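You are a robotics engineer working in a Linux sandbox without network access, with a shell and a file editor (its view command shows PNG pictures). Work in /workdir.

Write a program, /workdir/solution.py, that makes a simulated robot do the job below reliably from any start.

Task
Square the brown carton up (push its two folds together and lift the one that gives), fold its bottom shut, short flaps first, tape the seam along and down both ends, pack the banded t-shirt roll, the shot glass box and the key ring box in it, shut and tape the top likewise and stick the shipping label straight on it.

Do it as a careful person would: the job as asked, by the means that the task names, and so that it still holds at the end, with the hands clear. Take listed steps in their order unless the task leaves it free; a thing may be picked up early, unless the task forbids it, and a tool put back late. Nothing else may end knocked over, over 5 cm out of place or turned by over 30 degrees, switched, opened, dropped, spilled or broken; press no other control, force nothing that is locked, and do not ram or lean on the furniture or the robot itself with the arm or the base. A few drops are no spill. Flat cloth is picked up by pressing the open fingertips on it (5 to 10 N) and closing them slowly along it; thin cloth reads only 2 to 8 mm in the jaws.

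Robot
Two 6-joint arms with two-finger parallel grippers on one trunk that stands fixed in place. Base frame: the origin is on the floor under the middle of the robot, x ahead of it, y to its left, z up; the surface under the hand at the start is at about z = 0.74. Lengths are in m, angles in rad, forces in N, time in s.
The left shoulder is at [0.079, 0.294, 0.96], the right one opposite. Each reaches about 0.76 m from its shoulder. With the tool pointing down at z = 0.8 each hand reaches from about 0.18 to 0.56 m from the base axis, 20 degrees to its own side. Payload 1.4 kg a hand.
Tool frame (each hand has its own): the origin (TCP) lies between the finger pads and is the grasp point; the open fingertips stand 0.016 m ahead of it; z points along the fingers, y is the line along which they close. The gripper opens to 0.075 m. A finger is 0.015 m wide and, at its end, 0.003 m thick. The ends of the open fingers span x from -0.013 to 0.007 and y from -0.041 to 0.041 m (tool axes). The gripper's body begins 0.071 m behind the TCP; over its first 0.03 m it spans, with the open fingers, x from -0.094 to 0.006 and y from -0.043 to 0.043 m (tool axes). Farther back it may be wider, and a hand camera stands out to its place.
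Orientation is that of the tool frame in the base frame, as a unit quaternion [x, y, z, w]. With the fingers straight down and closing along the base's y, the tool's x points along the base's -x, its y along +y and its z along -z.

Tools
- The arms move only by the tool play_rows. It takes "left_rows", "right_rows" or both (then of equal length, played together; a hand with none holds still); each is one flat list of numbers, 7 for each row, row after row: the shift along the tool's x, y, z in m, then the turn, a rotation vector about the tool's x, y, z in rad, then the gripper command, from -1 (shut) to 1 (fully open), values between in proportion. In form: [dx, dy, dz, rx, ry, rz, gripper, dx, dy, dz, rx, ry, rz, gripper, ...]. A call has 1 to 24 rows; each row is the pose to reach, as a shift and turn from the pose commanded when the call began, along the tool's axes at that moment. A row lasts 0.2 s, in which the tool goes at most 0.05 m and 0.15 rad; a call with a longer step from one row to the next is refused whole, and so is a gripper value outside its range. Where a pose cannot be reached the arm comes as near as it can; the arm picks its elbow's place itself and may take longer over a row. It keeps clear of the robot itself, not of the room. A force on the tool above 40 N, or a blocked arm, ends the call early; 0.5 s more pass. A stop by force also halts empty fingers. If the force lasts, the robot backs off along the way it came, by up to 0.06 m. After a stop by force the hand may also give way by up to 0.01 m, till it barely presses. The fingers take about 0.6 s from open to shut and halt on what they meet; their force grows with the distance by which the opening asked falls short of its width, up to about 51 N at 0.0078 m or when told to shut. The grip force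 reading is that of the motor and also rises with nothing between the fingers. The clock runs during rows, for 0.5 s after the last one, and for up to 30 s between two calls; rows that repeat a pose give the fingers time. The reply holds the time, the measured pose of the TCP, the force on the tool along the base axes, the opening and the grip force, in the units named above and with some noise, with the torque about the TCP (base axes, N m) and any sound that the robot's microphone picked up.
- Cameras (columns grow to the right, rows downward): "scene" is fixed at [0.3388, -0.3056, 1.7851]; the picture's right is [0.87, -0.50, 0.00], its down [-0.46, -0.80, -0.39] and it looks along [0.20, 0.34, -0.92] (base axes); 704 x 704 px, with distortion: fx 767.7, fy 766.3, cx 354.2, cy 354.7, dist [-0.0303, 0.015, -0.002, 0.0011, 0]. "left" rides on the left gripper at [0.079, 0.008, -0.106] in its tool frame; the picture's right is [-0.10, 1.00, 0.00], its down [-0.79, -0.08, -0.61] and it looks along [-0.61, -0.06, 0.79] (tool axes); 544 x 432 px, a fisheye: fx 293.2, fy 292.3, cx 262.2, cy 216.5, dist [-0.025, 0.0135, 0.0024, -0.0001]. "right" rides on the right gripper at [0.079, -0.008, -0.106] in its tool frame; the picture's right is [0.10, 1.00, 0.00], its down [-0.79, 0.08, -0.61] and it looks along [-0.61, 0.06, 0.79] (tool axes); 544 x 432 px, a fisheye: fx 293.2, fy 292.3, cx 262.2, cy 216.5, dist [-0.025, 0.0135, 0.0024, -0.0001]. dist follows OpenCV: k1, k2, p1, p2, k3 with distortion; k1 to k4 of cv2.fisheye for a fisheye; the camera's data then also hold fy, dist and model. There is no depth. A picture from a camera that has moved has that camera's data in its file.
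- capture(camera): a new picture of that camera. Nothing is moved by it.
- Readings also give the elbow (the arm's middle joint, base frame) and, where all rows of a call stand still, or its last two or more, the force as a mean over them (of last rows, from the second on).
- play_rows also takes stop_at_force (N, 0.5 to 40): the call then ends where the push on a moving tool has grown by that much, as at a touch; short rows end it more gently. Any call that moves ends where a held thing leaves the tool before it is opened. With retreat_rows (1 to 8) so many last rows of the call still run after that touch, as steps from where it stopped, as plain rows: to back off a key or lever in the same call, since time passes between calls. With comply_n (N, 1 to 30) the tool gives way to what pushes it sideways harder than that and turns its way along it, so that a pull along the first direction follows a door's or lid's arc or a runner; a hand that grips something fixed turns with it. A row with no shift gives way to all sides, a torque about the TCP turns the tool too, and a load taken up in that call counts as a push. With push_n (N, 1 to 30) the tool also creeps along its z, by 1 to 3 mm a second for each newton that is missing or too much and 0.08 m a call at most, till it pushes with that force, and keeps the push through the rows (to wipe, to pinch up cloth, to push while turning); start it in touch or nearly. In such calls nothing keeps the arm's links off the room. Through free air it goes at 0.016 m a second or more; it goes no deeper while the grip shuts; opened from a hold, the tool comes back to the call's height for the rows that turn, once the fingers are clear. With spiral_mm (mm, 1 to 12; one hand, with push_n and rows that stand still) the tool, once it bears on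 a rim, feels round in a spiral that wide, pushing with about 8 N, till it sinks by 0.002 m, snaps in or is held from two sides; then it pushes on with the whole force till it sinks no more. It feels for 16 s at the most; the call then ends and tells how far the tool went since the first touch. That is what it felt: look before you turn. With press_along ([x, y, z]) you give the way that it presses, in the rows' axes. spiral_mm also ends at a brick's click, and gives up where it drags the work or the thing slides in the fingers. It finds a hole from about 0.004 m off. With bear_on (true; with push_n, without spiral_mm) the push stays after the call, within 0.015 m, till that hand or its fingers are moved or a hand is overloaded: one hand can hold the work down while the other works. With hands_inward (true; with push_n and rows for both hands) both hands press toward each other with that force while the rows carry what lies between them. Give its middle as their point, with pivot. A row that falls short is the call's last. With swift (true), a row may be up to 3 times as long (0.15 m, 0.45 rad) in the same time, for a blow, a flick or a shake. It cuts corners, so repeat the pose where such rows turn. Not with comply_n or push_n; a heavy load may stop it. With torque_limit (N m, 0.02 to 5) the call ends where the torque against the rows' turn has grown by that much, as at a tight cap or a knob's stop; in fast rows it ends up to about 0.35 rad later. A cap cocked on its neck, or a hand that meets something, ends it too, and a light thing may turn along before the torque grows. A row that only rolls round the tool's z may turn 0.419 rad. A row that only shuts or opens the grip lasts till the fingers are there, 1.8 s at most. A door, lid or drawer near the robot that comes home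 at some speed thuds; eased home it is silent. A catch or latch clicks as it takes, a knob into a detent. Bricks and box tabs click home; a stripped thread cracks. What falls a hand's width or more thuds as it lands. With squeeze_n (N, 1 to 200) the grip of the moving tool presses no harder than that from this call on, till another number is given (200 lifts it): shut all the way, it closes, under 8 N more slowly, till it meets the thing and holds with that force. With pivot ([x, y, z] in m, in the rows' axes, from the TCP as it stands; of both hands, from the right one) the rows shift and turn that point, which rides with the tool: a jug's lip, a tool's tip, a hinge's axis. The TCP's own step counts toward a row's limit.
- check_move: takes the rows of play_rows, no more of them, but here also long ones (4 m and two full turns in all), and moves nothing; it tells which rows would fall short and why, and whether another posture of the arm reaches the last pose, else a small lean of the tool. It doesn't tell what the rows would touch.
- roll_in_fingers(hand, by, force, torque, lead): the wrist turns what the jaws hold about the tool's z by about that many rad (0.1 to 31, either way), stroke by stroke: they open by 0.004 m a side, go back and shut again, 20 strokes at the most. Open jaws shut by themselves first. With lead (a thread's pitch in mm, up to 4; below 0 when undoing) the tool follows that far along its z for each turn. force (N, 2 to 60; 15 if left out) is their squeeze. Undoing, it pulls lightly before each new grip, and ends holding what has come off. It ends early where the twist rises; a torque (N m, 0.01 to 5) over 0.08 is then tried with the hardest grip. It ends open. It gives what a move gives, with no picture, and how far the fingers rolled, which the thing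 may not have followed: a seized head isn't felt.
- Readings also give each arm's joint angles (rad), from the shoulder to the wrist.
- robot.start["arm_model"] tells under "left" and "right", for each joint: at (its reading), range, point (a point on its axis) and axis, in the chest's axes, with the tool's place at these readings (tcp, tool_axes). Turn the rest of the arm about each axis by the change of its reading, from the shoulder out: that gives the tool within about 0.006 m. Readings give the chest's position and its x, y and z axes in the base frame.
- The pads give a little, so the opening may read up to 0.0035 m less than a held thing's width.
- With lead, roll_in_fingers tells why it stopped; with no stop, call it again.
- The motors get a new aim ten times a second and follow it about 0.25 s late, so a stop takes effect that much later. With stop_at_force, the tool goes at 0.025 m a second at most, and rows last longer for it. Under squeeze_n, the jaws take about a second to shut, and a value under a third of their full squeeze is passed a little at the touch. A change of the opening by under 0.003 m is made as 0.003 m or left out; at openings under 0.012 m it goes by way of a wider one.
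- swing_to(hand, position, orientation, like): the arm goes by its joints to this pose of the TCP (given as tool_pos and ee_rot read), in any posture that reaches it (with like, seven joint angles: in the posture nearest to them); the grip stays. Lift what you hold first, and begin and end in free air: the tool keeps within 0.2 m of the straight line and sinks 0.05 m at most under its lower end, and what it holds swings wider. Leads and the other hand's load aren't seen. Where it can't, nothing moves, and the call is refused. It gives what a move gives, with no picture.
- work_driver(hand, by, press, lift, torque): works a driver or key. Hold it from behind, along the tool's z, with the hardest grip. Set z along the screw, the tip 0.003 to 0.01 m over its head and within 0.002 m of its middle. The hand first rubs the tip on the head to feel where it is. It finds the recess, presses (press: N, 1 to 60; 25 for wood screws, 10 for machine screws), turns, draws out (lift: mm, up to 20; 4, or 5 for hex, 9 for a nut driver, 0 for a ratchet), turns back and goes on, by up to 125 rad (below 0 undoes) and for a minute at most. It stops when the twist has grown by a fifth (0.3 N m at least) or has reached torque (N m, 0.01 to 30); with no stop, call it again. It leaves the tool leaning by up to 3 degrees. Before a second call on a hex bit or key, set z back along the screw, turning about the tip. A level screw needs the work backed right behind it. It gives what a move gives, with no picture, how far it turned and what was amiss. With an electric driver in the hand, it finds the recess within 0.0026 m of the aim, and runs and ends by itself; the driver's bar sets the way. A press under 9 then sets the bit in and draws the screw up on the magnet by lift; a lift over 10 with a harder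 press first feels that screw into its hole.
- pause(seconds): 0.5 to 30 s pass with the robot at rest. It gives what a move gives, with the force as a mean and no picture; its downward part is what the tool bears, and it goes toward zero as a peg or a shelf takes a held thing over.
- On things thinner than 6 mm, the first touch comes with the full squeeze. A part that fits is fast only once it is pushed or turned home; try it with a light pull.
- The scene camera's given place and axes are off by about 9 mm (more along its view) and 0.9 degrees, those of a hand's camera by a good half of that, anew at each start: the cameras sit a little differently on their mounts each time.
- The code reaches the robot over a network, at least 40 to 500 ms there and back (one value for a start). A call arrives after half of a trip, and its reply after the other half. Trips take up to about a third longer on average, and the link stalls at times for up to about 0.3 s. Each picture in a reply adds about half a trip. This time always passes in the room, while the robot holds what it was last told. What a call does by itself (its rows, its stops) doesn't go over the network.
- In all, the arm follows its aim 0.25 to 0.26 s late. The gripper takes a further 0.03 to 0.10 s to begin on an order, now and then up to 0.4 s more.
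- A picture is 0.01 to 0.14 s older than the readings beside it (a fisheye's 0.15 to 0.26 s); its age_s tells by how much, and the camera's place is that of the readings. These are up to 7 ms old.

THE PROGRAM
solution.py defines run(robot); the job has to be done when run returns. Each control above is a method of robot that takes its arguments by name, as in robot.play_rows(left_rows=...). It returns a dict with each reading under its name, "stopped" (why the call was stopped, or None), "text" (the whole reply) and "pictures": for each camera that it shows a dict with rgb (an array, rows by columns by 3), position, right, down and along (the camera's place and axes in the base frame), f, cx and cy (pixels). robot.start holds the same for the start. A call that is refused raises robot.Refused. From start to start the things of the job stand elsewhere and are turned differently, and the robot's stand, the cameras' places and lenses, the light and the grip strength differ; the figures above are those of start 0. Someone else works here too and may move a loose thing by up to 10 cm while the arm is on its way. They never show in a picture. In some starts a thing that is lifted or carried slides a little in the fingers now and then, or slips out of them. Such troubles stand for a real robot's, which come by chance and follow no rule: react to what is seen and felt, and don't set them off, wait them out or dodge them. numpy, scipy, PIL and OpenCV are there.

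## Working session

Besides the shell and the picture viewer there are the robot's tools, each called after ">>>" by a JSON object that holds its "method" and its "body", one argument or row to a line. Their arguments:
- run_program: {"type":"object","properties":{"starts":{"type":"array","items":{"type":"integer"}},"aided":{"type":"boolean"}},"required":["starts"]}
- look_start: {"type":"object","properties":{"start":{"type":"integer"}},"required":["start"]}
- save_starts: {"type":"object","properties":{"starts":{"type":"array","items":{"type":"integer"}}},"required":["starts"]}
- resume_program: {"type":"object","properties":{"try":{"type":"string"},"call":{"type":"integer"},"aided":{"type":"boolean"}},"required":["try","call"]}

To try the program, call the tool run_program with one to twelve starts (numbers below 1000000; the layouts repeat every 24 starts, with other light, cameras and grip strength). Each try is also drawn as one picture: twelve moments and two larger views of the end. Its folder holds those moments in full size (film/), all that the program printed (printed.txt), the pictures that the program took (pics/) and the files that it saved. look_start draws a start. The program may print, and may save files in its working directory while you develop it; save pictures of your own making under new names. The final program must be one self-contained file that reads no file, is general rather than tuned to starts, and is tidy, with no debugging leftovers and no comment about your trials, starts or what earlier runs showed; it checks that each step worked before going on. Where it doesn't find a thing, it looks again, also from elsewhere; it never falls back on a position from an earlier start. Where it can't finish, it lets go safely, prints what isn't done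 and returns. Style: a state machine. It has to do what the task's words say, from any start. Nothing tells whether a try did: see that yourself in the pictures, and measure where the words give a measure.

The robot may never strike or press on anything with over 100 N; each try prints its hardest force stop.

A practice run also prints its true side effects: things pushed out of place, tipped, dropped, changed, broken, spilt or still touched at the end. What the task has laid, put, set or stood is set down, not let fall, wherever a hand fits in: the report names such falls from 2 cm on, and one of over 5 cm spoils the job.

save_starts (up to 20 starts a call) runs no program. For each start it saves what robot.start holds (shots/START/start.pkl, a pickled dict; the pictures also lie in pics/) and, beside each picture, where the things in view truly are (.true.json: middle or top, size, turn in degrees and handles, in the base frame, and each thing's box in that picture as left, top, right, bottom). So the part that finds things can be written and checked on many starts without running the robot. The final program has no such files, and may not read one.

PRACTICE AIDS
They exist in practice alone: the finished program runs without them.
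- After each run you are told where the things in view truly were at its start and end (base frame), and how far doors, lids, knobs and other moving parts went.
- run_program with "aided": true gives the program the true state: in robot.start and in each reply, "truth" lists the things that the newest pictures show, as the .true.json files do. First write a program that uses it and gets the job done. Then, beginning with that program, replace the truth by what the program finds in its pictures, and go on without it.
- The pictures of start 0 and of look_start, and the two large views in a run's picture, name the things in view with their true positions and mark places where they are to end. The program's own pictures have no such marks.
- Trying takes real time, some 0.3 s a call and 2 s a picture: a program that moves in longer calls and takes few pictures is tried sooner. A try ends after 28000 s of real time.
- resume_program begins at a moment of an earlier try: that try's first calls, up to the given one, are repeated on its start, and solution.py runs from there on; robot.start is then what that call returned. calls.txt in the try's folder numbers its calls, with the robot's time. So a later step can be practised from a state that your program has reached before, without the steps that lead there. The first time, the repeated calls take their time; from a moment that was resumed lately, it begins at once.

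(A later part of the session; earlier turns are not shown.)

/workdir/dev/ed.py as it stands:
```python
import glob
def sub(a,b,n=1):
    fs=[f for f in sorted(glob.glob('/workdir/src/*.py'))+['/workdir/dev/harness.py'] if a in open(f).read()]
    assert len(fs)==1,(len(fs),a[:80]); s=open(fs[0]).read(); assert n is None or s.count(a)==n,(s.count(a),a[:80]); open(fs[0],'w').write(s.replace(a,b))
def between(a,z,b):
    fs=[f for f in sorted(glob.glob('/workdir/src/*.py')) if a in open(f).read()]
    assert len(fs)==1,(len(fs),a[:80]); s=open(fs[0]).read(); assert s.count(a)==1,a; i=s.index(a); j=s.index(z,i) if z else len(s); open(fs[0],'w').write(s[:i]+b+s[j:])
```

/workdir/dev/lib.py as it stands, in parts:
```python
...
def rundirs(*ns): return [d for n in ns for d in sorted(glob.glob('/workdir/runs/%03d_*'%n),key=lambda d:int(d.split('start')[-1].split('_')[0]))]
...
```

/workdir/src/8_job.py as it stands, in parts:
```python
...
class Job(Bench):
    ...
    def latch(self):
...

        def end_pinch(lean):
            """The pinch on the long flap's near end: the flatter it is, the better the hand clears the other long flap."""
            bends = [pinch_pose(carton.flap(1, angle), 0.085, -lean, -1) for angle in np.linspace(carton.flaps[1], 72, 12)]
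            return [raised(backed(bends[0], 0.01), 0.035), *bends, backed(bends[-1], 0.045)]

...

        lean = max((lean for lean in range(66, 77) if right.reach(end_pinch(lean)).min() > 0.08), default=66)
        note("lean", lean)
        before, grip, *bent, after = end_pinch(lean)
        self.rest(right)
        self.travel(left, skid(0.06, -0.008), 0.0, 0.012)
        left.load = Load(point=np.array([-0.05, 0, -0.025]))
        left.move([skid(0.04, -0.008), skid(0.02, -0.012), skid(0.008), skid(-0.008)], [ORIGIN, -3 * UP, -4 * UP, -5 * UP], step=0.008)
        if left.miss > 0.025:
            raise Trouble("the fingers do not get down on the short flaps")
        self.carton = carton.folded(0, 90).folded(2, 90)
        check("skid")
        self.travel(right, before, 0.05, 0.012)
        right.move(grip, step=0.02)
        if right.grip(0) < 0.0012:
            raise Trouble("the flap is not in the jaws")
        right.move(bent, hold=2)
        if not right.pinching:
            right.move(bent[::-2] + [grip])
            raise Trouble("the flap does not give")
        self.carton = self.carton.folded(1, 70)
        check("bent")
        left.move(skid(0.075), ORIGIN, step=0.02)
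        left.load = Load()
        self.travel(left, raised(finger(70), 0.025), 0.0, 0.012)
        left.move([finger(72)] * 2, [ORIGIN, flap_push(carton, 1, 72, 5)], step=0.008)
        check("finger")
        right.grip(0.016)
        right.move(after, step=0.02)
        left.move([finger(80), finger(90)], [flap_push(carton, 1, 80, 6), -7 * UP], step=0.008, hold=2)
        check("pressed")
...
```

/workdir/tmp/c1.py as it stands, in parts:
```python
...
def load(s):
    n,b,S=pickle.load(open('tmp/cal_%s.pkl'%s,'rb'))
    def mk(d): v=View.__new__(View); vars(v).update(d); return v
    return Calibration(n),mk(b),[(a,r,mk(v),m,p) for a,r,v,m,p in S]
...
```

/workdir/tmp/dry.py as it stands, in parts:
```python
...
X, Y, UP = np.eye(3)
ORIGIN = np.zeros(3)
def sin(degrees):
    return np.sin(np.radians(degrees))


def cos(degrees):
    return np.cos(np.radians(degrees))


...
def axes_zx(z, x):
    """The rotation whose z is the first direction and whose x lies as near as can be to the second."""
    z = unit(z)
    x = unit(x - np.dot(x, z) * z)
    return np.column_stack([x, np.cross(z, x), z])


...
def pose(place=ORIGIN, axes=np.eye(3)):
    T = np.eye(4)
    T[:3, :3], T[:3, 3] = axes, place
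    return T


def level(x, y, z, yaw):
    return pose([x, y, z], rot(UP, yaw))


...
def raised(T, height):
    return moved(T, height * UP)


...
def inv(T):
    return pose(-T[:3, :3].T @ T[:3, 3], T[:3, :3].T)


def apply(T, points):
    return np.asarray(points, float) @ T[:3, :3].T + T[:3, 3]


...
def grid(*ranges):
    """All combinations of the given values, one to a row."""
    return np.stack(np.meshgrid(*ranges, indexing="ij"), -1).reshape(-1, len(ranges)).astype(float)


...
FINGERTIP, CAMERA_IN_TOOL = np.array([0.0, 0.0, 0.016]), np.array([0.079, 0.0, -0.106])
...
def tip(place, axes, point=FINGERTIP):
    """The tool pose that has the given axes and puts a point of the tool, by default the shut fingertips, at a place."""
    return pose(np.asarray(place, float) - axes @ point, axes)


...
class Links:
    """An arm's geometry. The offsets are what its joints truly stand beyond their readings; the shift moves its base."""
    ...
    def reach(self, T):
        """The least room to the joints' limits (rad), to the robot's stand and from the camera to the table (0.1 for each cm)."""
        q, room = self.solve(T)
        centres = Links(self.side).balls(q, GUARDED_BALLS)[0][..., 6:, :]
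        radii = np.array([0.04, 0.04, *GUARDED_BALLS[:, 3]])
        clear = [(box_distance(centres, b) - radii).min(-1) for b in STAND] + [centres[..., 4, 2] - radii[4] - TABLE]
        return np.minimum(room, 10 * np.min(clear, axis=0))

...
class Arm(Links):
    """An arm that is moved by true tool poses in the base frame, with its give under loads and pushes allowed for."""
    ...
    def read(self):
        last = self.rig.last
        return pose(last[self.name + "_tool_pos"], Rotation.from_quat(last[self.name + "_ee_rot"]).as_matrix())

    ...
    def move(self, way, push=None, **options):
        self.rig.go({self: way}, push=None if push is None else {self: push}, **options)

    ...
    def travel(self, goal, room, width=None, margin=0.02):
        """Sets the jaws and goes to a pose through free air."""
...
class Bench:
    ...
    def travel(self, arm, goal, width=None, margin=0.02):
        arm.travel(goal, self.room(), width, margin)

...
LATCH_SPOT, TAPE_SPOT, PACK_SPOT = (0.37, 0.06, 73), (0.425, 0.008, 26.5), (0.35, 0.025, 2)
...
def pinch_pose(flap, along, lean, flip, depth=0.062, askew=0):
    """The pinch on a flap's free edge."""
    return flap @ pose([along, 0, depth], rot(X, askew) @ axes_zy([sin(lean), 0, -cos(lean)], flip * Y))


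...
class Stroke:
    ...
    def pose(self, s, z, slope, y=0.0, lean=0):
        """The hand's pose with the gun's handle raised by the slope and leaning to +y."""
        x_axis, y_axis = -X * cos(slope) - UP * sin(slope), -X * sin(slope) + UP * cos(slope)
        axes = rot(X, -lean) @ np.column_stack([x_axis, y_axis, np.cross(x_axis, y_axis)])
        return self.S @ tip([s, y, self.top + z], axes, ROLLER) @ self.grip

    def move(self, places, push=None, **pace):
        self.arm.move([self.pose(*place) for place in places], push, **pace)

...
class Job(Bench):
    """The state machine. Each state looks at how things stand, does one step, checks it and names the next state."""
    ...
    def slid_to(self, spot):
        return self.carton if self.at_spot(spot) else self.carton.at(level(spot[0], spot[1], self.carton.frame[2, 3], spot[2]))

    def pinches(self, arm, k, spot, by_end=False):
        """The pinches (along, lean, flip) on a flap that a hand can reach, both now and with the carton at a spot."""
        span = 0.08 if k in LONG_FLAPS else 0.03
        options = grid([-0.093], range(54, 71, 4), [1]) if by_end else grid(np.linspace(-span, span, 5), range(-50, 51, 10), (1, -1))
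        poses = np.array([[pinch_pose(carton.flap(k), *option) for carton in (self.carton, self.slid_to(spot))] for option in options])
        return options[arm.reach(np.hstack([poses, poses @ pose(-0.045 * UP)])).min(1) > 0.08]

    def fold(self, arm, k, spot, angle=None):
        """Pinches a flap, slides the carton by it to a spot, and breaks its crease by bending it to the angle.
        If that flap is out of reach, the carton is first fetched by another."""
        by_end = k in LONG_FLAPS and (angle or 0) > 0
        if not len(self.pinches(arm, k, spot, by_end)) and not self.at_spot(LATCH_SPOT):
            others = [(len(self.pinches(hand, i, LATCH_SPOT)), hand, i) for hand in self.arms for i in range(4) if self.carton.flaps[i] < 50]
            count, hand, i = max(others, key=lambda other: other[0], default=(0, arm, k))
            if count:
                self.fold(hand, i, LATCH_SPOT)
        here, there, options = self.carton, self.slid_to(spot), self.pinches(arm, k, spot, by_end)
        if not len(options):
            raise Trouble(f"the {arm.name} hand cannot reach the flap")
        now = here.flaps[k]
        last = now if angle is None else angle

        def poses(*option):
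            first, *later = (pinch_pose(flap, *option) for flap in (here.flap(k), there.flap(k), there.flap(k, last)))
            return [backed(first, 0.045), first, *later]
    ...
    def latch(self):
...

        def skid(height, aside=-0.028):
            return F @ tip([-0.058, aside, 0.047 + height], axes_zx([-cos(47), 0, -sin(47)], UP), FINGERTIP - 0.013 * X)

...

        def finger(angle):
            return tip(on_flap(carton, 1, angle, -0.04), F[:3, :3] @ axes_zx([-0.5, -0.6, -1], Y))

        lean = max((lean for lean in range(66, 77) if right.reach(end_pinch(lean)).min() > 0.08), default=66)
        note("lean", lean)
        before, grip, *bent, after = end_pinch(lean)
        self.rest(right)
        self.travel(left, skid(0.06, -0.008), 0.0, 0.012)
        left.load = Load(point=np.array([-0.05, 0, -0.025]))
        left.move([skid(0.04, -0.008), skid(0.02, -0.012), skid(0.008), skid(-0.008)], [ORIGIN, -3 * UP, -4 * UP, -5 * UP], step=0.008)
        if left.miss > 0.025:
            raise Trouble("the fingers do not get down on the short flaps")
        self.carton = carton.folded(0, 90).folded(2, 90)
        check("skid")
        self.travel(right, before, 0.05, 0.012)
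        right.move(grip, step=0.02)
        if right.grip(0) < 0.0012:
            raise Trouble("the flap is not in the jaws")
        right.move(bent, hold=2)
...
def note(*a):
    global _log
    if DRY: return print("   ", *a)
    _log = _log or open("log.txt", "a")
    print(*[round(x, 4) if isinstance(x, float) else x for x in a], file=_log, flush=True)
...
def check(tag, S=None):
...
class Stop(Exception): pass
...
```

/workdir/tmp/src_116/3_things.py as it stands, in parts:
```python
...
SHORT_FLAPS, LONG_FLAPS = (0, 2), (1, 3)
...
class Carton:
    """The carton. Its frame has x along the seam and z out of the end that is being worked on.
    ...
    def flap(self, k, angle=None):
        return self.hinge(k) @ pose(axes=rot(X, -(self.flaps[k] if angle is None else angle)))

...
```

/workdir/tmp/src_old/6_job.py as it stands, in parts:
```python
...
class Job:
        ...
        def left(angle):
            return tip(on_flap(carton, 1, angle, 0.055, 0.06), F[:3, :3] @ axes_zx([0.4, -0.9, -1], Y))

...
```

View /workdir/tmp/a.png

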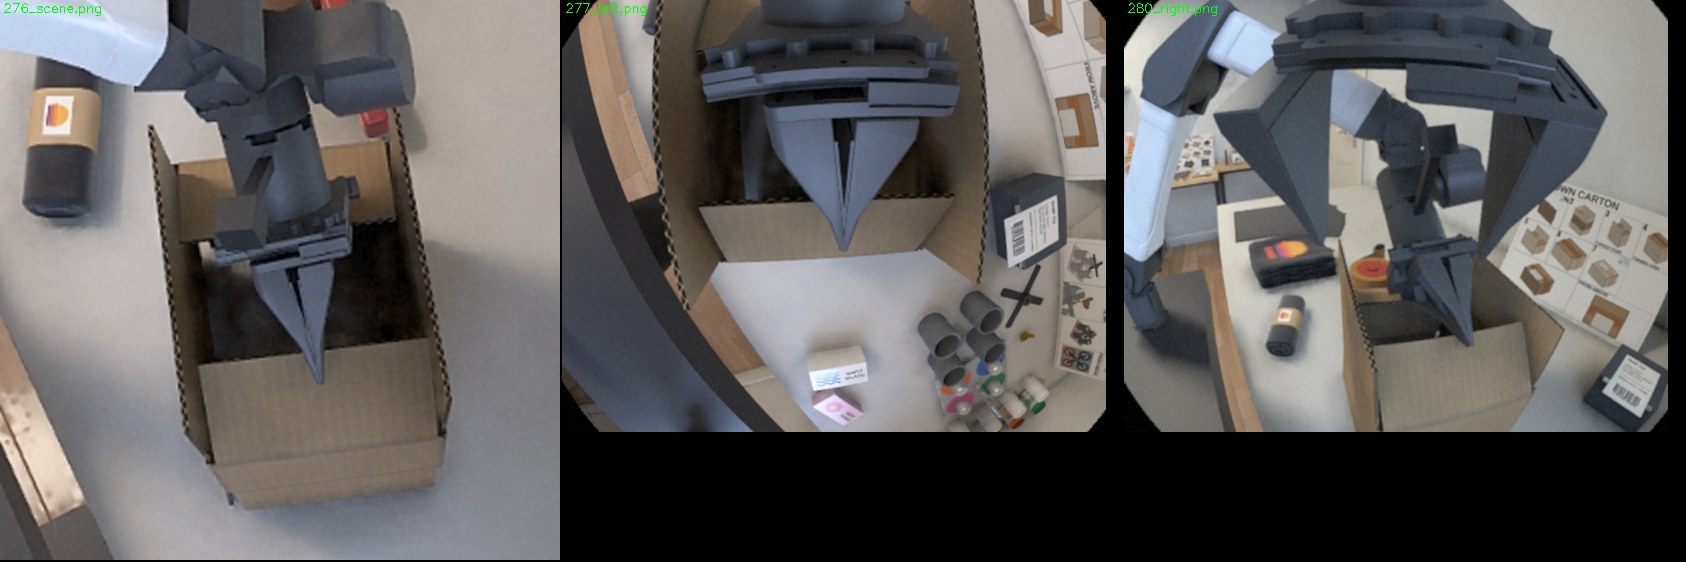

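```bash
cd /workdir; cat > tmp/t6.py <<'EOF'
import glob,re,numpy as np
def nums(s): return [float(x) for x in re.findall(r'-?\d+\.?\d*',s)]
rows=[]
for d in sorted(glob.glob('/workdir/runs/11[2369]_*')):
    L=open(d+'/log.txt').read().split('\n'); M=open(d+'/moves.txt').read().split('\n'); last=None
    for i,l in enumerate(L):
        if 'find_carton' in l and '| off' in l: last=l
        if l.startswith('== latch'):
            n=int(l.split('#')[1].split()[0]); a,b=last.split('| off'); A=nums(a.split(' c ')[1]); B=nums(b)
            yaw=np.radians(A[3]); ex=B[0]*np.cos(yaw)+B[1]*np.sin(yaw)
            m=[x for x in M if x and ' latch ' in x and ' l ' in x and n<int(x.split()[0][1:])<n+6]
            m=[x for x in m if float(x.split('gap ')[1].split()[0])<0.01 and nums(x.split(' F ')[1])[2]>3 and int(x.split()[4])<14]
            if not m: continue
            x=m[0]; rows.append((A[8]-B[7],A[6]-B[5],ex,A[5]-B[4],nums(x.split(' at ')[1])[2]-1000*A[2],nums(x.split(' F ')[1])[2],d[-12:]))
for r in sorted(rows)[:24]: print('flap2 %.0f flap0 %.0f ex %4.1f shear %.0f  z %.0f F %.0f %s'%r)
A=np.array([r[:6] for r in rows]); print(len(A),A.mean(0).round(1),A.std(0).round(1)); print([r for r in sorted(rows)[24:] if r[4]>80])
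EOF
python3 tmp/t6.py; grep -h "check swept" runs/116*/log.txt | cut -c40- | head -24
```

```text
flap2 40 flap0 48 ex -1.2 shear 5  z 120 F 16 119_start309
flap2 43 flap0 49 ex -2.2 shear 4  z 116 F 18 119_start309
flap2 45 flap0 49 ex -2.0 shear 4  z 114 F 17 119_start309
flap2 45 flap0 50 ex -1.9 shear -0  z 65 F 7 119_start303
flap2 45 flap0 51 ex -3.4 shear -1  z 65 F 5 116_start117
flap2 46 flap0 48 ex  0.7 shear 4  z 115 F 18 113_start111
flap2 46 flap0 48 ex  0.8 shear 4  z 68 F 6 116_start111
flap2 46 flap0 49 ex -1.4 shear 4  z 67 F 5 119_start303
flap2 46 flap0 49 ex  1.2 shear -1  z 63 F 8 116_start115
flap2 46 flap0 49 ex  2.2 shear 3  z 66 F 8 116_start115
flap2 46 flap0 50 ex -2.5 shear -1  z 66 F 6 /112_start21
flap2 46 flap0 50 ex -1.8 shear -0  z 65 F 6 119_start310
flap2 46 flap0 51 ex -2.0 shear 4  z 67 F 6 116_start117
flap2 47 flap0 48 ex -3.0 shear -1  z 65 F 7 116_start116
flap2 47 flap0 48 ex -1.7 shear -1  z 65 F 8 113_start109
flap2 47 flap0 48 ex -1.1 shear 4  z 67 F 7 116_start113
flap2 47 flap0 49 ex -2.1 shear -1  z 65 F 7 116_start113
flap2 47 flap0 49 ex -1.9 shear -0  z 65 F 7 113_start110
flap2 47 flap0 49 ex -1.8 shear -0  z 65 F 5 113_start104
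flap2 47 flap0 49 ex -1.2 shear 3  z 66 F 7 112_start100
flap2 47 flap0 49 ex -0.7 shear -1  z 66 F 6 112_start100
flap2 47 flap0 49 ex -0.3 shear 4  z 67 F 6 116_start114
flap2 47 flap0 50 ex -0.6 shear -0  z 64 F 8 113_start105
flap2 47 flap0 51 ex -2.2 shear -0  z 68 F 6 113_start106
73 [47.8 49.9 -1.1  1.6 68.7  7.3] [ 1.7  1.2  1.5  2.1 11.6  2.6]
[]
] yaw 71.5 up 1.00 shear 2 flaps [95. -2. 89. -2.] 
] yaw 72.4 up 1.00 shear 3 flaps [94. -2. 92. -2.] 
] yaw 72.8 up 1.00 shear -0 flaps [98.  0. 92.  1.] 
] yaw 71.6 up 1.00 shear 2 flaps [95. -2. 92. -2.] 
] yaw 72.3 up 1.00 shear -0 flaps [94. -0. 93.  1.] 
] yaw 71.0 up 1.00 shear 3 flaps [96. -2. 90. -2.] 
] yaw 71.7 up 1.00 shear -1 flaps [95. -0. 91.  1.] 
] yaw 68.4 up 1.00 shear 2 flaps [95. -2. 95. -2.] 
] yaw 73.8 up 1.00 shear -0 flaps [93. -0. 92.  1.] 
] yaw 69.5 up 1.00 shear 3 flaps [96. -2. 88. -2.] 
] yaw 71.8 up 1.00 shear -1 flaps [96. -0. 87.  1.] 
] yaw 68.2 up 1.00 shear 3 flaps [97. -2. 93. -2.] 
] yaw 71.3 up 1.00 shear -0 flaps [94.  0. 92.  0.] 
] yaw 68.9 up 1.00 shear 3 flaps [95. -2. 94. -2.] 
] yaw 71.5 up 1.00 shear -1 flaps [95. -0. 93.  1.] 
] yaw 71.0 up 1.00 shear 3 flaps [97. -2. 94. -2.] 
] yaw 70.8 up 1.00 shear -1 flaps [96. -0. 95.  1.] 
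] yaw 73.7 up 1.00 shear 3 flaps [93. -2. 96. -2.] 
] yaw 74.1 up 1.00 shear -0 flaps [92. -1. 95.  1.] 
] yaw 72.3 up 1.00 shear 2 flaps [96. -2. 94. -2.] 
] yaw 73.0 up 1.00 shear -1 flaps [95. -1. 94.  1.] 
] yaw 71.9 up 1.00 shear 3 flaps [95. -2. 94. -2.] 
] yaw 69.9 up 1.00 shear -0 flaps [94. -0. 94.  1.] 
```

```bash
cd /workdir; cat > tmp/e.py <<'EOF'
exec(open('/workdir/dev/ed.py').read())
sub('''        def skid(height, aside=-0.028):
            return F @ tip([-0.058, aside, 0.047 + height],''','''        def skid(height, aside=-0.028, inward=0.0):
            return F @ tip([inward - 0.058, aside, 0.047 + height],''')
sub('''        self.travel(left, skid(0.06, -0.008), 0.0, 0.012)
''','''        self.travel(left, skid(0.065, -0.008, -0.004), 0.0, 0.012)
''')
sub('''        left.move([skid(0.04, -0.008), skid(0.02, -0.012), skid(0.008), skid(-0.008)], [ORIGIN, -3 * UP, -4 * UP, -5 * UP], step=0.008)
''','''        # The fingers go inward with the edge of the flap under them, which would otherwise prop them up.
        way = [skid(0.052, -0.008, -0.004), skid(0.038, -0.008, 0.012), skid(0.02, -0.012, 0.012), skid(0.008), skid(-0.008)]
        left.move(way, [force * -UP for force in (0, 1, 3, 4, 5)], step=0.008)
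''')
EOF
python3 tmp/e.py; cat > x/p1.py <<'EOF'
_m=Arm.move
def _mv(self,way,push=None,**o):
    _m(self,way,push,**o)
    if JOB.state=='latch' and self.name=='left' and isinstance(push,list) and len(push)==5:
        note('miss',self.miss, apply(inv(JOB.carton.frame)@self.at,FINGERTIP), apply(inv(JOB.carton.frame)@self.goal,FINGERTIP))
        check('stuck'); raise Stop()
Arm.move=_mv
EOF
dev/build 119:309:257 x/p1.py
```

```text
resume 119_start309 call 257 ck_0257_latch.pkl
```

>>> {"method": "resume_program", "body": {
  "try": "119_start309",
  "call": 257,
  "aided": true
}}

```text
start 309: the program ran to its end; ended at 530 s after 5 calls; force stops 0; side effects: carton left bottom is still touched; carton right bottom is still touched; picture: runs/121_start309/film.png
truly, at the start (base frame, m): brown carton middle [0.49, 0.123, 0.742], turned -69.0 degrees; banded t-shirt roll middle [0.303, 0.324, 0.76], turned -118.0 degrees; brown carton inside top [0.449, 0.107, 0.818], turned -69.0 degrees; shot glass box middle [0.379, -0.121, 0.762], turned 1.0 degrees; key ring box middle [0.526, -0.218, 0.753], turned 67.0 degrees; shipping label middle [0.65, -0.19, 0.815], turned -94.0 degrees; brown carton left bottom flap middle [0.4, 0.121, 0.748], turned to 0.0 degrees (shut 90.0, open 0.0); brown carton front bottom flap middle [0.407, 0.091, 0.742], turned to 0.0 degrees (shut 90.0, open 0.0); brown carton left wall middle [0.479, 0.151, 0.748], turned to 2.0 degrees (shut 90.0, open 0.0); silicone wrap middle [0.472, -0.398, 0.772], turned -90.0 degrees; silicone wrap middle [0.472, -0.315, 0.772], turned -90.0 degrees; brown carton left top flap middle [0.559, 0.181, 0.748], turned to 0.0 degrees (shut 90.0, open 0.0); brown carton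 front top flap middle [0.573, 0.155, 0.742], turned to 0.0 degrees (shut 90.0, open 0.0); brown carton back bottom flap middle [0.461, -0.049, 0.751], turned to 0.0 degrees (shut 90.0, open 0.0); silicone wrap middle [0.555, -0.398, 0.772], turned -90.0 degrees; oven rack middle [0.532, -0.54, 0.799], turned -90.0 degrees
truly, at the end (base frame, m): brown carton middle [0.34, 0.08, 0.866], turned -107.0 degrees; banded t-shirt roll middle [0.303, 0.324, 0.76], turned -118.0 degrees; brown carton inside top [0.414, 0.057, 0.909], turned -107.0 degrees; shot glass box middle [0.302, -0.298, 0.762], turned -15.0 degrees; key ring box middle [0.262, -0.403, 0.753], turned -74.0 degrees; shipping label middle [0.65, -0.19, 0.815], turned -94.0 degrees; brown carton right bottom flap middle [0.391, -0.027, 0.941], turned to 37.7 degrees (shut 90.0, open 0.0); brown carton back bottom flap middle [0.487, 0.026, 0.951], turned to -1.3 degrees (shut 90.0, open 0.0); brown carton front bottom flap middle [0.341, 0.08, 0.955], turned to -1.4 degrees (shut 90.0, open 0.0); brown carton right wall middle [0.381, -0.048, 0.864], turned to 86.8 degrees (shut 90.0, open 0.0); brown carton left bottom flap middle [0.434, 0.124, 0.93], turned to 60.7 degrees (shut 90.0, open 0.0); brown carton back wall middle [0.484, 0.027, 0.862], turned to 93.2 degrees (shut 90.0, open 0.0); brown carton left wall middle [0.444, 0.156, 0.864], turned to 86.8 degrees (shut 90.0, open 0.0); brown carton right top flap middle [0.379, -0.047, 0.779], turned to 1.5 degrees (shut 90.0, open 0.0); brown carton back top flap middle [0.47, 0.032, 0.776], turned to 18.6 degrees (shut 90.0, open 0.0); brown carton front top flap middle [0.337, 0.081, 0.778], turned to -1.5 degrees (shut 90.0, open 0.0)
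truly, parts that move: brown carton left bottom flap turns from 90 (shut) to 0 (open) degrees: 0 at the start, 0 to 68.1 on the way, 60.7 at the end; brown carton front bottom flap turns from 90 (shut) to 0 (open) degrees: 0 at the start, -1.5 to 0 on the way, -1.4 at the end; brown carton left wall turns from 90 (shut) to 0 (open) degrees: 2 at the start, 2 to 87.8 on the way, 86.8 at the end; brown carton left top flap turns from 90 (shut) to 0 (open) degrees: 0 at the start, 0 to 0 on the way, 0 at the end; brown carton front top flap turns from 90 (shut) to 0 (open) degrees: 0 at the start, -4.2 to 0.4 on the way, -1.5 at the end; brown carton back bottom flap turns from 90 (shut) to 0 (open) degrees: 0 at the start, -1.5 to 0 on the way, -1.3 at the end; brown carton right bottom flap turns from 90 (shut) to 0 (open) degrees: 44.7 at the start, 37.7 to 44.7 on the way, 37.7 at the end; brown carton back wall turns from 90 (shut) to 0 (open) degrees: 93.7 at the start, 92.2 to 94.6 on the way, 93.2 at the end
```

```bash
cd /workdir; cat runs/121_start309/log.txt; cat runs/121_start309/moves.txt; ls runs/119_start309 | grep ck_ | tr '\n' ' '
```

```text
== latch #257 t=514
lean 76
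miss 0.059 [-0.073 -0.029  0.108] [-0.068 -0.028  0.048]
  check stuck #262 c [0.412 0.054 0.864] yaw 72.9 up 1.00 shear 3 flaps [61. -1. 38. -1.] 
== END latch #262 t=530
#258 latch 2015 r 3 at [ 311 -305  996] F [2 0 1] q [-0.   -0.24  0.    1.94  1.08  1.6   0.02] gap 0.02 miss 2
#259 latch 2016 l 1 at [ 296  300 1003] F [2 1 0] q [-0.   -0.23  0.    1.94  1.15  1.56 -0.02] gap 0.0 miss 1
#260 latch 2016 l 15 at [379  -1 998] F [-2  1  0] q [0.42 0.48 0.   1.46 1.11 0.82 1.71] gap 0.0 miss 2
#261 latch 2020 l 13 at [399 -10 983] F [-3  4 18] q [0.39 0.55 0.   1.5  0.94 0.68 1.7 ] gap 0.0 miss 59 STRAIN [ 16 103  44 -29 182   5] 80
ck_0000_calibrate.pkl ck_0056_survey.pkl ck_0065_park.pkl ck_0067_park.pkl ck_0079_park.pkl ck_0094_park.pkl ck_0107_park.pkl ck_0107_place_flat.pkl ck_0148_prise.pkl ck_0162_square_up.pkl ck_0171_stand_up.pkl ck_0183_fetch_gun.pkl ck_0198_close.pkl ck_0200_fold_short.pkl ck_0231_latch.pkl ck_0239_open_long.pkl ck_0241_close.pkl ck_0243_latch.pkl ck_0253_open_long.pkl ck_0255_close.pkl ck_0257_latch.pkl ck_0267_open_long.pkl ck_0269_close.pkl ck_0271_fold_short.pkl ck_0290_latch.pkl ck_0308_shut_long.pkl ck_0340_tape.pkl ck_0382_turn_over.pkl ck_0396_pack.pkl ck_0411_pack.pkl ck_0413_pack.pkl ck_0427_pack.pkl ck_0429_pack.pkl ck_0444_pack.pkl ck_0446_close.pkl ck_0446_pack.pkl ck_0448_fold_short.pkl ck_0462_open_long.pkl ck_0470_close.pkl ck_0472_fold_short.pkl 
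```

```bash
cd /workdir; cat > tmp/e.py <<'EOF'
exec(open('/workdir/dev/ed.py').read())
between('''        def skid(height, aside=-0.028, inward=0.0):''','''        def end_pinch(lean):''','''        def skid(x, y, height, pitch):
            """The fingertips on one short flap; at the flattest pitch the hand's body bears on the other."""
            return F @ tip([x, y, 0.047 + height], axes_zx([-cos(pitch), 0, -sin(pitch)], UP), FINGERTIP - 0.013 * X)

''')
sub('''        self.travel(left, skid(0.065, -0.008, -0.004), 0.0, 0.012)
''','''        self.travel(left, skid(-0.074, -0.008, 0.062, 59), 0.0, 0.012)
''')
between('''        # The fingers go inward with the edge''','''        if left.miss > 0.025:''','''        way = ((-0.073, -0.008, 0.042, 59), (-0.06, -0.008, 0.027, 59), (-0.058, -0.012, 0.015, 53), (-0.058, -0.028, 0.008, 47), (-0.058, -0.028, -0.008, 47))
        left.move([skid(*place) for place in way], [-force * UP for force in (0, 2, 3, 4, 5)], step=0.008)
''')
sub('''left.move(skid(0.075), ORIGIN, step=0.02)''','''left.move(raised(left.goal, 0.083), ORIGIN, step=0.02)''')
EOF
python3 tmp/e.py; grep -n "def skid" -B2 -A32 src/8_job.py; dev/build 119:309:257 x/p1.py
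```

```text
590-        left, right, carton, F = self.left, self.right, self.carton, self.carton.frame
591-
592:        def skid(x, y, height, pitch):
593-            """The fingertips on one short flap; at the flattest pitch the hand's body bears on the other."""
594-            return F @ tip([x, y, 0.047 + height], axes_zx([-cos(pitch), 0, -sin(pitch)], UP), FINGERTIP - 0.013 * X)
595-
596-        def end_pinch(lean):
597-            """The pinch on the long flap's near end: the flatter it is, the better the hand clears the other long flap."""
598-            bends = [pinch_pose(carton.flap(1, angle), 0.085, -lean, -1) for angle in np.linspace(carton.flaps[1], 72, 12)]
599-            return [raised(backed(bends[0], 0.01), 0.035), *bends, backed(bends[-1], 0.045)]
600-
601-        def finger(angle):
602-            return tip(on_flap(carton, 1, angle, -0.04), F[:3, :3] @ axes_zx([-0.5, -0.6, -1], Y))
603-
604-        lean = max((lean for lean in range(66, 77) if right.reach(end_pinch(lean)).min() > 0.08), default=66)
605-        note("lean", lean)
606-        before, grip, *bent, after = end_pinch(lean)
607-        self.rest(right)
608-        self.travel(left, skid(-0.074, -0.008, 0.062, 59), 0.0, 0.012)
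609-        left.load = Load(point=np.array([-0.05, 0, -0.025]))
610-        way = ((-0.073, -0.008, 0.042, 59), (-0.06, -0.008, 0.027, 59), (-0.058, -0.012, 0.015, 53), (-0.058, -0.028, 0.008, 47), (-0.058, -0.028, -0.008, 47))
611-        left.move([skid(*place) for place in way], [-force * UP for force in (0, 2, 3, 4, 5)], step=0.008)
612-        if left.miss > 0.025:
613-            raise Trouble("the fingers do not get down on the short flaps")
614-        self.carton = carton.folded(0, 90).folded(2, 90)
615-        check("skid")
616-        self.travel(right, before, 0.05, 0.012)
617-        right.move(grip, step=0.02)
618-        if right.grip(0) < 0.0012:
619-            raise Trouble("the flap is not in the jaws")
620-        right.move(bent, hold=2)
621-        if not right.pinching:
622-            right.move(bent[::-2] + [grip])
623-            raise Trouble("the flap does not give")
624-        self.carton = self.carton.folded(1, 70)
resume 119_start309 call 257 ck_0257_latch.pkl
```

>>> {"method": "resume_program", "body": {
  "try": "119_start309",
  "call": 257,
  "aided": true
}}

```text
start 309: the program ran to its end; ended at 530 s after 5 calls; force stops 0; side effects: carton right bottom is still touched; carton left bottom is still touched; picture: runs/122_start309/film.png
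truly, at the start (base frame, m): brown carton middle [0.49, 0.123, 0.742], turned -69.0 degrees; banded t-shirt roll middle [0.303, 0.324, 0.76], turned -118.0 degrees; brown carton inside top [0.449, 0.107, 0.818], turned -69.0 degrees; shot glass box middle [0.379, -0.121, 0.762], turned 1.0 degrees; key ring box middle [0.526, -0.218, 0.753], turned 67.0 degrees; shipping label middle [0.65, -0.19, 0.815], turned -94.0 degrees; brown carton left bottom flap middle [0.4, 0.121, 0.748], turned to 0.0 degrees (shut 90.0, open 0.0); brown carton front bottom flap middle [0.407, 0.091, 0.742], turned to 0.0 degrees (shut 90.0, open 0.0); brown carton left wall middle [0.479, 0.151, 0.748], turned to 2.0 degrees (shut 90.0, open 0.0); silicone wrap middle [0.472, -0.398, 0.772], turned -90.0 degrees; silicone wrap middle [0.472, -0.315, 0.772], turned -90.0 degrees; brown carton left top flap middle [0.559, 0.181, 0.748], turned to 0.0 degrees (shut 90.0, open 0.0); brown carton front top flap middle [0.573, 0.155, 0.742], turned to 0.0 degrees (shut 90.0, open 0.0); brown carton back bottom flap middle [0.461, -0.049, 0.751], turned to 0.0 degrees (shut 90.0, open 0.0); silicone wrap middle [0.555, -0.398, 0.772], turned -90.0 degrees; oven rack middle [0.532, -0.54, 0.799], turned -90.0 degrees
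truly, at the end (base frame, m): brown carton middle [0.341, 0.094, 0.866], turned -108.0 degrees; banded t-shirt roll middle [0.303, 0.324, 0.76], turned -118.0 degrees; brown carton inside top [0.414, 0.071, 0.911], turned -108.0 degrees; shot glass box middle [0.302, -0.298, 0.762], turned -15.0 degrees; key ring box middle [0.262, -0.403, 0.753], turned -74.0 degrees; shipping label middle [0.65, -0.19, 0.815], turned -94.0 degrees; brown carton right bottom flap middle [0.393, 0.002, 0.916], turned to 84.4 degrees (shut 90.0, open 0.0); brown carton right wall middle [0.38, -0.034, 0.866], turned to 87.4 degrees (shut 90.0, open 0.0); brown carton back bottom flap middle [0.487, 0.04, 0.954], turned to -1.5 degrees (shut 90.0, open 0.0); brown carton front bottom flap middle [0.341, 0.095, 0.955], turned to -1.5 degrees (shut 90.0, open 0.0); brown carton back wall middle [0.485, 0.041, 0.866], turned to 92.6 degrees (shut 90.0, open 0.0); brown carton left bottom flap middle [0.433, 0.133, 0.912], turned to 91.9 degrees (shut 90.0, open 0.0); brown carton right top flap middle [0.38, -0.033, 0.781], turned to 1.4 degrees (shut 90.0, open 0.0); brown carton back top flap middle [0.478, 0.043, 0.777], turned to 9.7 degrees (shut 90.0, open 0.0); brown carton front top flap middle [0.34, 0.095, 0.778], turned to -0.6 degrees (shut 90.0, open 0.0); brown carton left wall middle [0.446, 0.169, 0.866], turned to 87.4 degrees (shut 90.0, open 0.0)
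truly, parts that move: brown carton left bottom flap turns from 90 (shut) to 0 (open) degrees: 0 at the start, 0 to 91.9 on the way, 91.9 at the end; brown carton front bottom flap turns from 90 (shut) to 0 (open) degrees: 0 at the start, -1.5 to 0 on the way, -1.5 at the end; brown carton left wall turns from 90 (shut) to 0 (open) degrees: 2 at the start, 2 to 87.4 on the way, 87.4 at the end; brown carton left top flap turns from 90 (shut) to 0 (open) degrees: 0 at the start, 0 to 0 on the way, 0 at the end; brown carton front top flap turns from 90 (shut) to 0 (open) degrees: 0 at the start, -0.9 to 0 on the way, -0.6 at the end; brown carton back bottom flap turns from 90 (shut) to 0 (open) degrees: 0 at the start, -1.5 to 0 on the way, -1.5 at the end; brown carton right bottom flap turns from 90 (shut) to 0 (open) degrees: 39.6 at the start, 39.6 to 84.4 on the way, 84.4 at the end; brown carton right wall turns from 90 (shut) to 0 (open) degrees: 85.4 at the start, 85.4 to 87.4 on the way, 87.4 at the end
```

```bash
cd /workdir; cat runs/122_start309/log.txt; cat runs/122_start309/moves.txt; grep "^#4[4-8]" runs/119_start309/moves.txt | cut -c1-170 | head -12; sed -n '/== close #446/,/TROUBLE/p' runs/119_start309/log.txt | cut -c1-170
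```

```text
== latch #257 t=514
lean 76
miss 0.01 [-0.072 -0.023  0.056] [-0.068 -0.028  0.048]
  check stuck #262 c [0.413 0.068 0.866] yaw 72.0 up 1.00 shear 3 flaps [92. -2. 84. -2.] 
== END latch #262 t=530
#258 latch 2016 r 3 at [ 311 -305  996] F [1 0 1] q [-0.   -0.24  0.    1.94  1.08  1.6   0.02] gap 0.02 miss 2
#259 latch 2017 l 1 at [ 296  300 1003] F [2 1 0] q [-0.   -0.23  0.    1.94  1.15  1.56 -0.02] gap 0.0 miss 1
#260 latch 2017 l 16 at [375 -18 996] F [-1  1  0] q [0.51 0.49 0.   1.33 1.2  1.03 1.8 ] gap 0.0 miss 2
#261 latch 2020 l 13 at [394  -8 932] F [-4 -1  6] q [0.41 0.62 0.   1.52 0.93 0.8  1.7 ] gap 0.0 miss 10
#44 calibrate 1655 r 2 at [379  40 899] F [0 0 1] q [0.6  0.59 0.   1.5  0.8  1.2  1.4 ] gap 0.0 miss 2
#46 calibrate 1654 r 9 at [ 343 -116  933] F [3 1 0] q [ 0.11  0.01  0.    2.69 -0.59  0.71  1.1 ] gap 0.0 miss 3
#47 calibrate 1655 r 2 at [ 344 -116  933] F [2 0 0] q [ 0.11  0.01  0.    2.69 -0.59  0.71  1.1 ] gap 0.0 miss 3
#440 pack 2176 r 17 at [346  26 971] F [0 1 0] q [0.78 0.45 0.   1.29 1.04 1.5  0.71] gap 0.049 miss 2
#441 pack 2178 r 12 at [335  46 823] F [-9 -8  0] q [0.8  0.93 0.   1.1  1.1  1.44 0.7 ] gap 0.049 miss 5
#442 pack 2179 r 2 at [334  49 821] F [3 1 0] q [0.81 0.93 0.   1.11 1.07 1.44 0.71] gap 0.0491 miss 2
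#443 pack 2184 r 5 at [333  48 819] F [ 0 -2 -1] q [0.82 0.92 0.   1.13 1.06 1.45 0.71] gap 0.0611 miss 2
#444 pack 2187 r 10 at [346  26 972] F [4 3 1] q [0.78 0.46 0.   1.28 1.05 1.51 0.71] gap 0.0611 miss 2
#445 pack 2153 r 11 at [ 312 -303  993] F [1 0 1] q [ 0.   -0.23  0.    1.94  1.08  1.6   0.03] gap 0.0611 miss 1
#449 fold_short 1977 l 1 at [ 296  301 1003] F [ 0 -1  0] q [-0.01 -0.23  0.    1.93  1.15  1.56 -0.01] gap 0.0498 miss 2
#450 fold_short 1977 l 13 at [444  85 945] F [-3  1 -2] q [ 0.48  0.57  0.    1.21  1.14  1.29 -0.93] gap 0.0498 miss 3
#451 fold_short 1977 l 3 at [447  69 906] F [-4  2  0] q [ 0.51  0.62  0.    1.3   1.    1.29 -0.91] gap 0.0498 miss 5
== close #446 t=935
  #447 scene find_carton c [0.348 0.024 0.793] yaw 7.1 up 1.00 shear -1 flaps [ 1. -1. -0.  7.] | off [-2.1 -0.5  1. ] 0.2 shear 0 flaps [-0. -0. -0.  0.] (2.1s)
  #448 scene find_carton c [0.347 0.024 0.793] yaw 7.1 up 1.00 shear -1 flaps [ 1. -1. -0.  7.] | off [-2.2 -0.5  1. ] 0.2 shear 0 flaps [-0. -1. -0.  0.] (2.0s)
== fold_short #448 t=935
fold left 0 [  0.03 -20.    -1.  ]
** TROUBLE fold_short #456 the flap does not give ['fold_short:1977', 'fold:1967']
```

```bash
cd /workdir; cat > tmp/e.py <<'EOF'
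exec(open('/workdir/dev/ed.py').read())
between('''    def pinches(self, arm, k, spot, by_end=False):''','''    def fold(self, arm, k, spot, angle=None):''','''    def pinches(self, arm, k, spot, angle=None):
        """The pinches (along, lean, flip) on a flap that a hand can reach: now, with the carton at a spot, and bent to the angle.
        A long flap that is to be bent inward is taken by its end."""
        if k in LONG_FLAPS and (angle or 0) > 0:
            options = grid([-0.093], range(54, 71, 4), [1])
        else:
            options = grid(np.linspace(-1, 1, 5) * (0.08 if k in LONG_FLAPS else 0.03), range(-50, 51, 10), (1, -1))
        there = self.slid_to(spot)
        poses = np.array([[pinch_pose(flap, *option) for flap in (self.carton.flap(k), there.flap(k), there.flap(k, angle))] for option in options])
        return options[(arm.reach(np.hstack([poses[:, :2], poses[:, :2] @ pose(-0.045 * UP)])).min(1) > 0.08) & (arm.reach(poses[:, 2]) > 0.02)]

''')
sub('''        by_end = k in LONG_FLAPS and (angle or 0) > 0
        if not len(self.pinches(arm, k, spot, by_end)) and''','''        if not len(self.pinches(arm, k, spot, angle)) and''')
sub('''self.slid_to(spot), self.pinches(arm, k, spot, by_end)''','''self.slid_to(spot), self.pinches(arm, k, spot, angle)''')
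EOF
python3 tmp/e.py; grep -n "def flap" -A4 src/3_things.py; cat > tmp/t7.py <<'EOF'
exec(open('/workdir/dev/lib.py').read())
import types
cks=[]
for d in rundirs(112,113,116):
    f=sorted(glob.glob(d+'/ck_*_survey.pkl'))
    if f: 
        a=pickle.load(open(f[0],'rb'))['arms']; cks.append([Links(x['side'],x['offsets'],x['base']-np.array([0.06,0.3*x['side'],0.96])) for x in a])
J=Job.__new__(Job)
for z in (0.865,0.793):
  for now in (LATCH_SPOT,PACK_SPOT):
    J.carton=Carton(level(now[0],now[1],z,now[2]),0,(0,7,0,7),(0,)*4)
    for spot in (LATCH_SPOT,(0.35,0.04,45),PACK_SPOT):
      out=[]
      for k in (1,3):
        n=np.array([[len(J.pinches(a,k,spot,-24)) for a in arms] for arms in cks[::2]])
        out.append('k%d L %d/%d R %d/%d any %d'%(k,n[:,0].min(),np.median(n[:,0]),n[:,1].min(),np.median(n[:,1]),n.max(1).min()))
      print(z,now[2],'->',spot[2],out)
EOF
python3 tmp/t7.py; grep -h -B0 "check skid\|== latch" -B1 runs/116_start11[45678]/log.txt | grep "find_carton\|skid" | cut -c1-110
```

```text
33:    def flap(self, k, angle=None):
34-        return self.hinge(k) @ pose(axes=rot(X, -(self.flaps[k] if angle is None else angle)))
35-
36-    def folded(self, k, angle):
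37-        return replace(self, flaps=tuple(float(angle) if i == k else a for i, a in enumerate(self.flaps)))
0.865 73 -> 73 ['k1 L 10/18 R 16/18 any 17', 'k3 L 0/0 R 6/7 any 6']
0.865 73 -> 45 ['k1 L 0/0 R 16/16 any 16', 'k3 L 0/0 R 15/16 any 15']
0.865 73 -> 2 ['k1 L 0/0 R 0/0 any 0', 'k3 L 0/0 R 14/15 any 14']
0.865 2 -> 73 ['k1 L 0/0 R 15/16 any 15', 'k3 L 0/0 R 5/6 any 5']
0.865 2 -> 45 ['k1 L 0/0 R 15/16 any 15', 'k3 L 0/0 R 16/18 any 16']
0.865 2 -> 2 ['k1 L 18/19 R 0/0 any 18', 'k3 L 0/4 R 17/18 any 17']
0.793 73 -> 73 ['k1 L 50/59 R 21/23 any 50', 'k3 L 0/0 R 9/11 any 9']
0.793 73 -> 45 ['k1 L 3/34 R 20/21 any 21', 'k3 L 0/0 R 19/22 any 19']
0.793 73 -> 2 ['k1 L 0/4 R 2/2 any 2', 'k3 L 0/0 R 19/21 any 19']
0.793 2 -> 73 ['k1 L 0/3 R 21/21 any 21', 'k3 L 0/0 R 9/10 any 9']
0.793 2 -> 45 ['k1 L 6/19 R 20/21 any 20', 'k3 L 0/0 R 22/23 any 22']
0.793 2 -> 2 ['k1 L 25/27 R 2/3 any 25', 'k3 L 6/12 R 23/25 any 23']
  #238 scene find_carton c [0.377 0.064 0.865] yaw 72.1 up 1.00 shear 4 flaps [50.  1. 51. -3.] | off [-0.1 -0
  check skid #241 c [0.396 0.073 0.866] yaw 72.8 up 1.00 shear 2 flaps [93. -2. 84. -1.] 
  #438 scene find_carton c [0.367 0.058 0.793] yaw 72.1 up 1.00 shear -1 flaps [52.  1. 50.  0.] | off [-0.7  
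  check skid #441 c [0.375 0.067 0.792] yaw 71.0 up 1.00 shear -0 flaps [94. -0. 84.  1.] 
  #216 scene find_carton c [0.375 0.063 0.865] yaw 71.7 up 1.00 shear 4 flaps [51.  2. 48. -5.] | off [-3.3  3
  check skid #219 c [0.386 0.052 0.866] yaw 69.9 up 1.00 shear 2 flaps [98. -2. 89. -1.] 
  #415 scene find_carton c [0.373 0.06  0.793] yaw 71.8 up 1.00 shear -1 flaps [53.  2. 49.  1.] | off [0.2 1.
  check skid #418 c [0.373 0.056 0.792] yaw 71.9 up 1.00 shear -1 flaps [99. -0. 91.  1.] 
  #198 scene find_carton c [0.366 0.067 0.865] yaw 68.9 up 1.00 shear 3 flaps [48. -2. 52. -2.] | off [-1.4 -1
  check skid #201 c [0.386 0.077 0.866] yaw 69.7 up 1.00 shear 2 flaps [94. -2. 85. -1.] 
  #396 scene find_carton c [0.372 0.056 0.793] yaw 74.2 up 1.00 shear 0 flaps [48.  0. 52. -1.] | off [-3.6 -2
  check skid #399 c [0.387 0.069 0.792] yaw 72.7 up 1.00 shear -0 flaps [92. -0. 85.  1.] 
  #262 scene find_carton c [0.366 0.059 0.865] yaw 69.7 up 1.00 shear 3 flaps [54. -3. 50. -0.] | off [-0.3 -2
  check skid #265 c [0.385 0.067 0.866] yaw 69.7 up 1.00 shear 2 flaps [94. -2. 85. -1.] 
  #462 scene find_carton c [0.367 0.054 0.793] yaw 71.9 up 1.00 shear -1 flaps [53.  2. 50.  1.] | off [-2.2 -
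  check skid #465 c [0.383 0.065 0.792] yaw 70.3 up 1.00 shear -1 flaps [93. -0. 85.  1.] 
  #187 scene find_carton c [0.36  0.058 0.865] yaw 68.3 up 1.00 shear 4 flaps [51. -2. 53. -3.] | off [-1.7 -0
  check skid #190 c [0.379 0.067 0.866] yaw 68.4 up 1.00 shear 2 flaps [94. -2. 85. -1.] 
  #385 scene find_carton c [0.365 0.057 0.793] yaw 71.9 up 1.00 shear 0 flaps [50.  2. 52. -2.] | off [-3.7 -0
  check skid #388 c [0.38  0.067 0.792] yaw 69.9 up 1.00 shear -0 flaps [94.  0. 85.  0.] 
```

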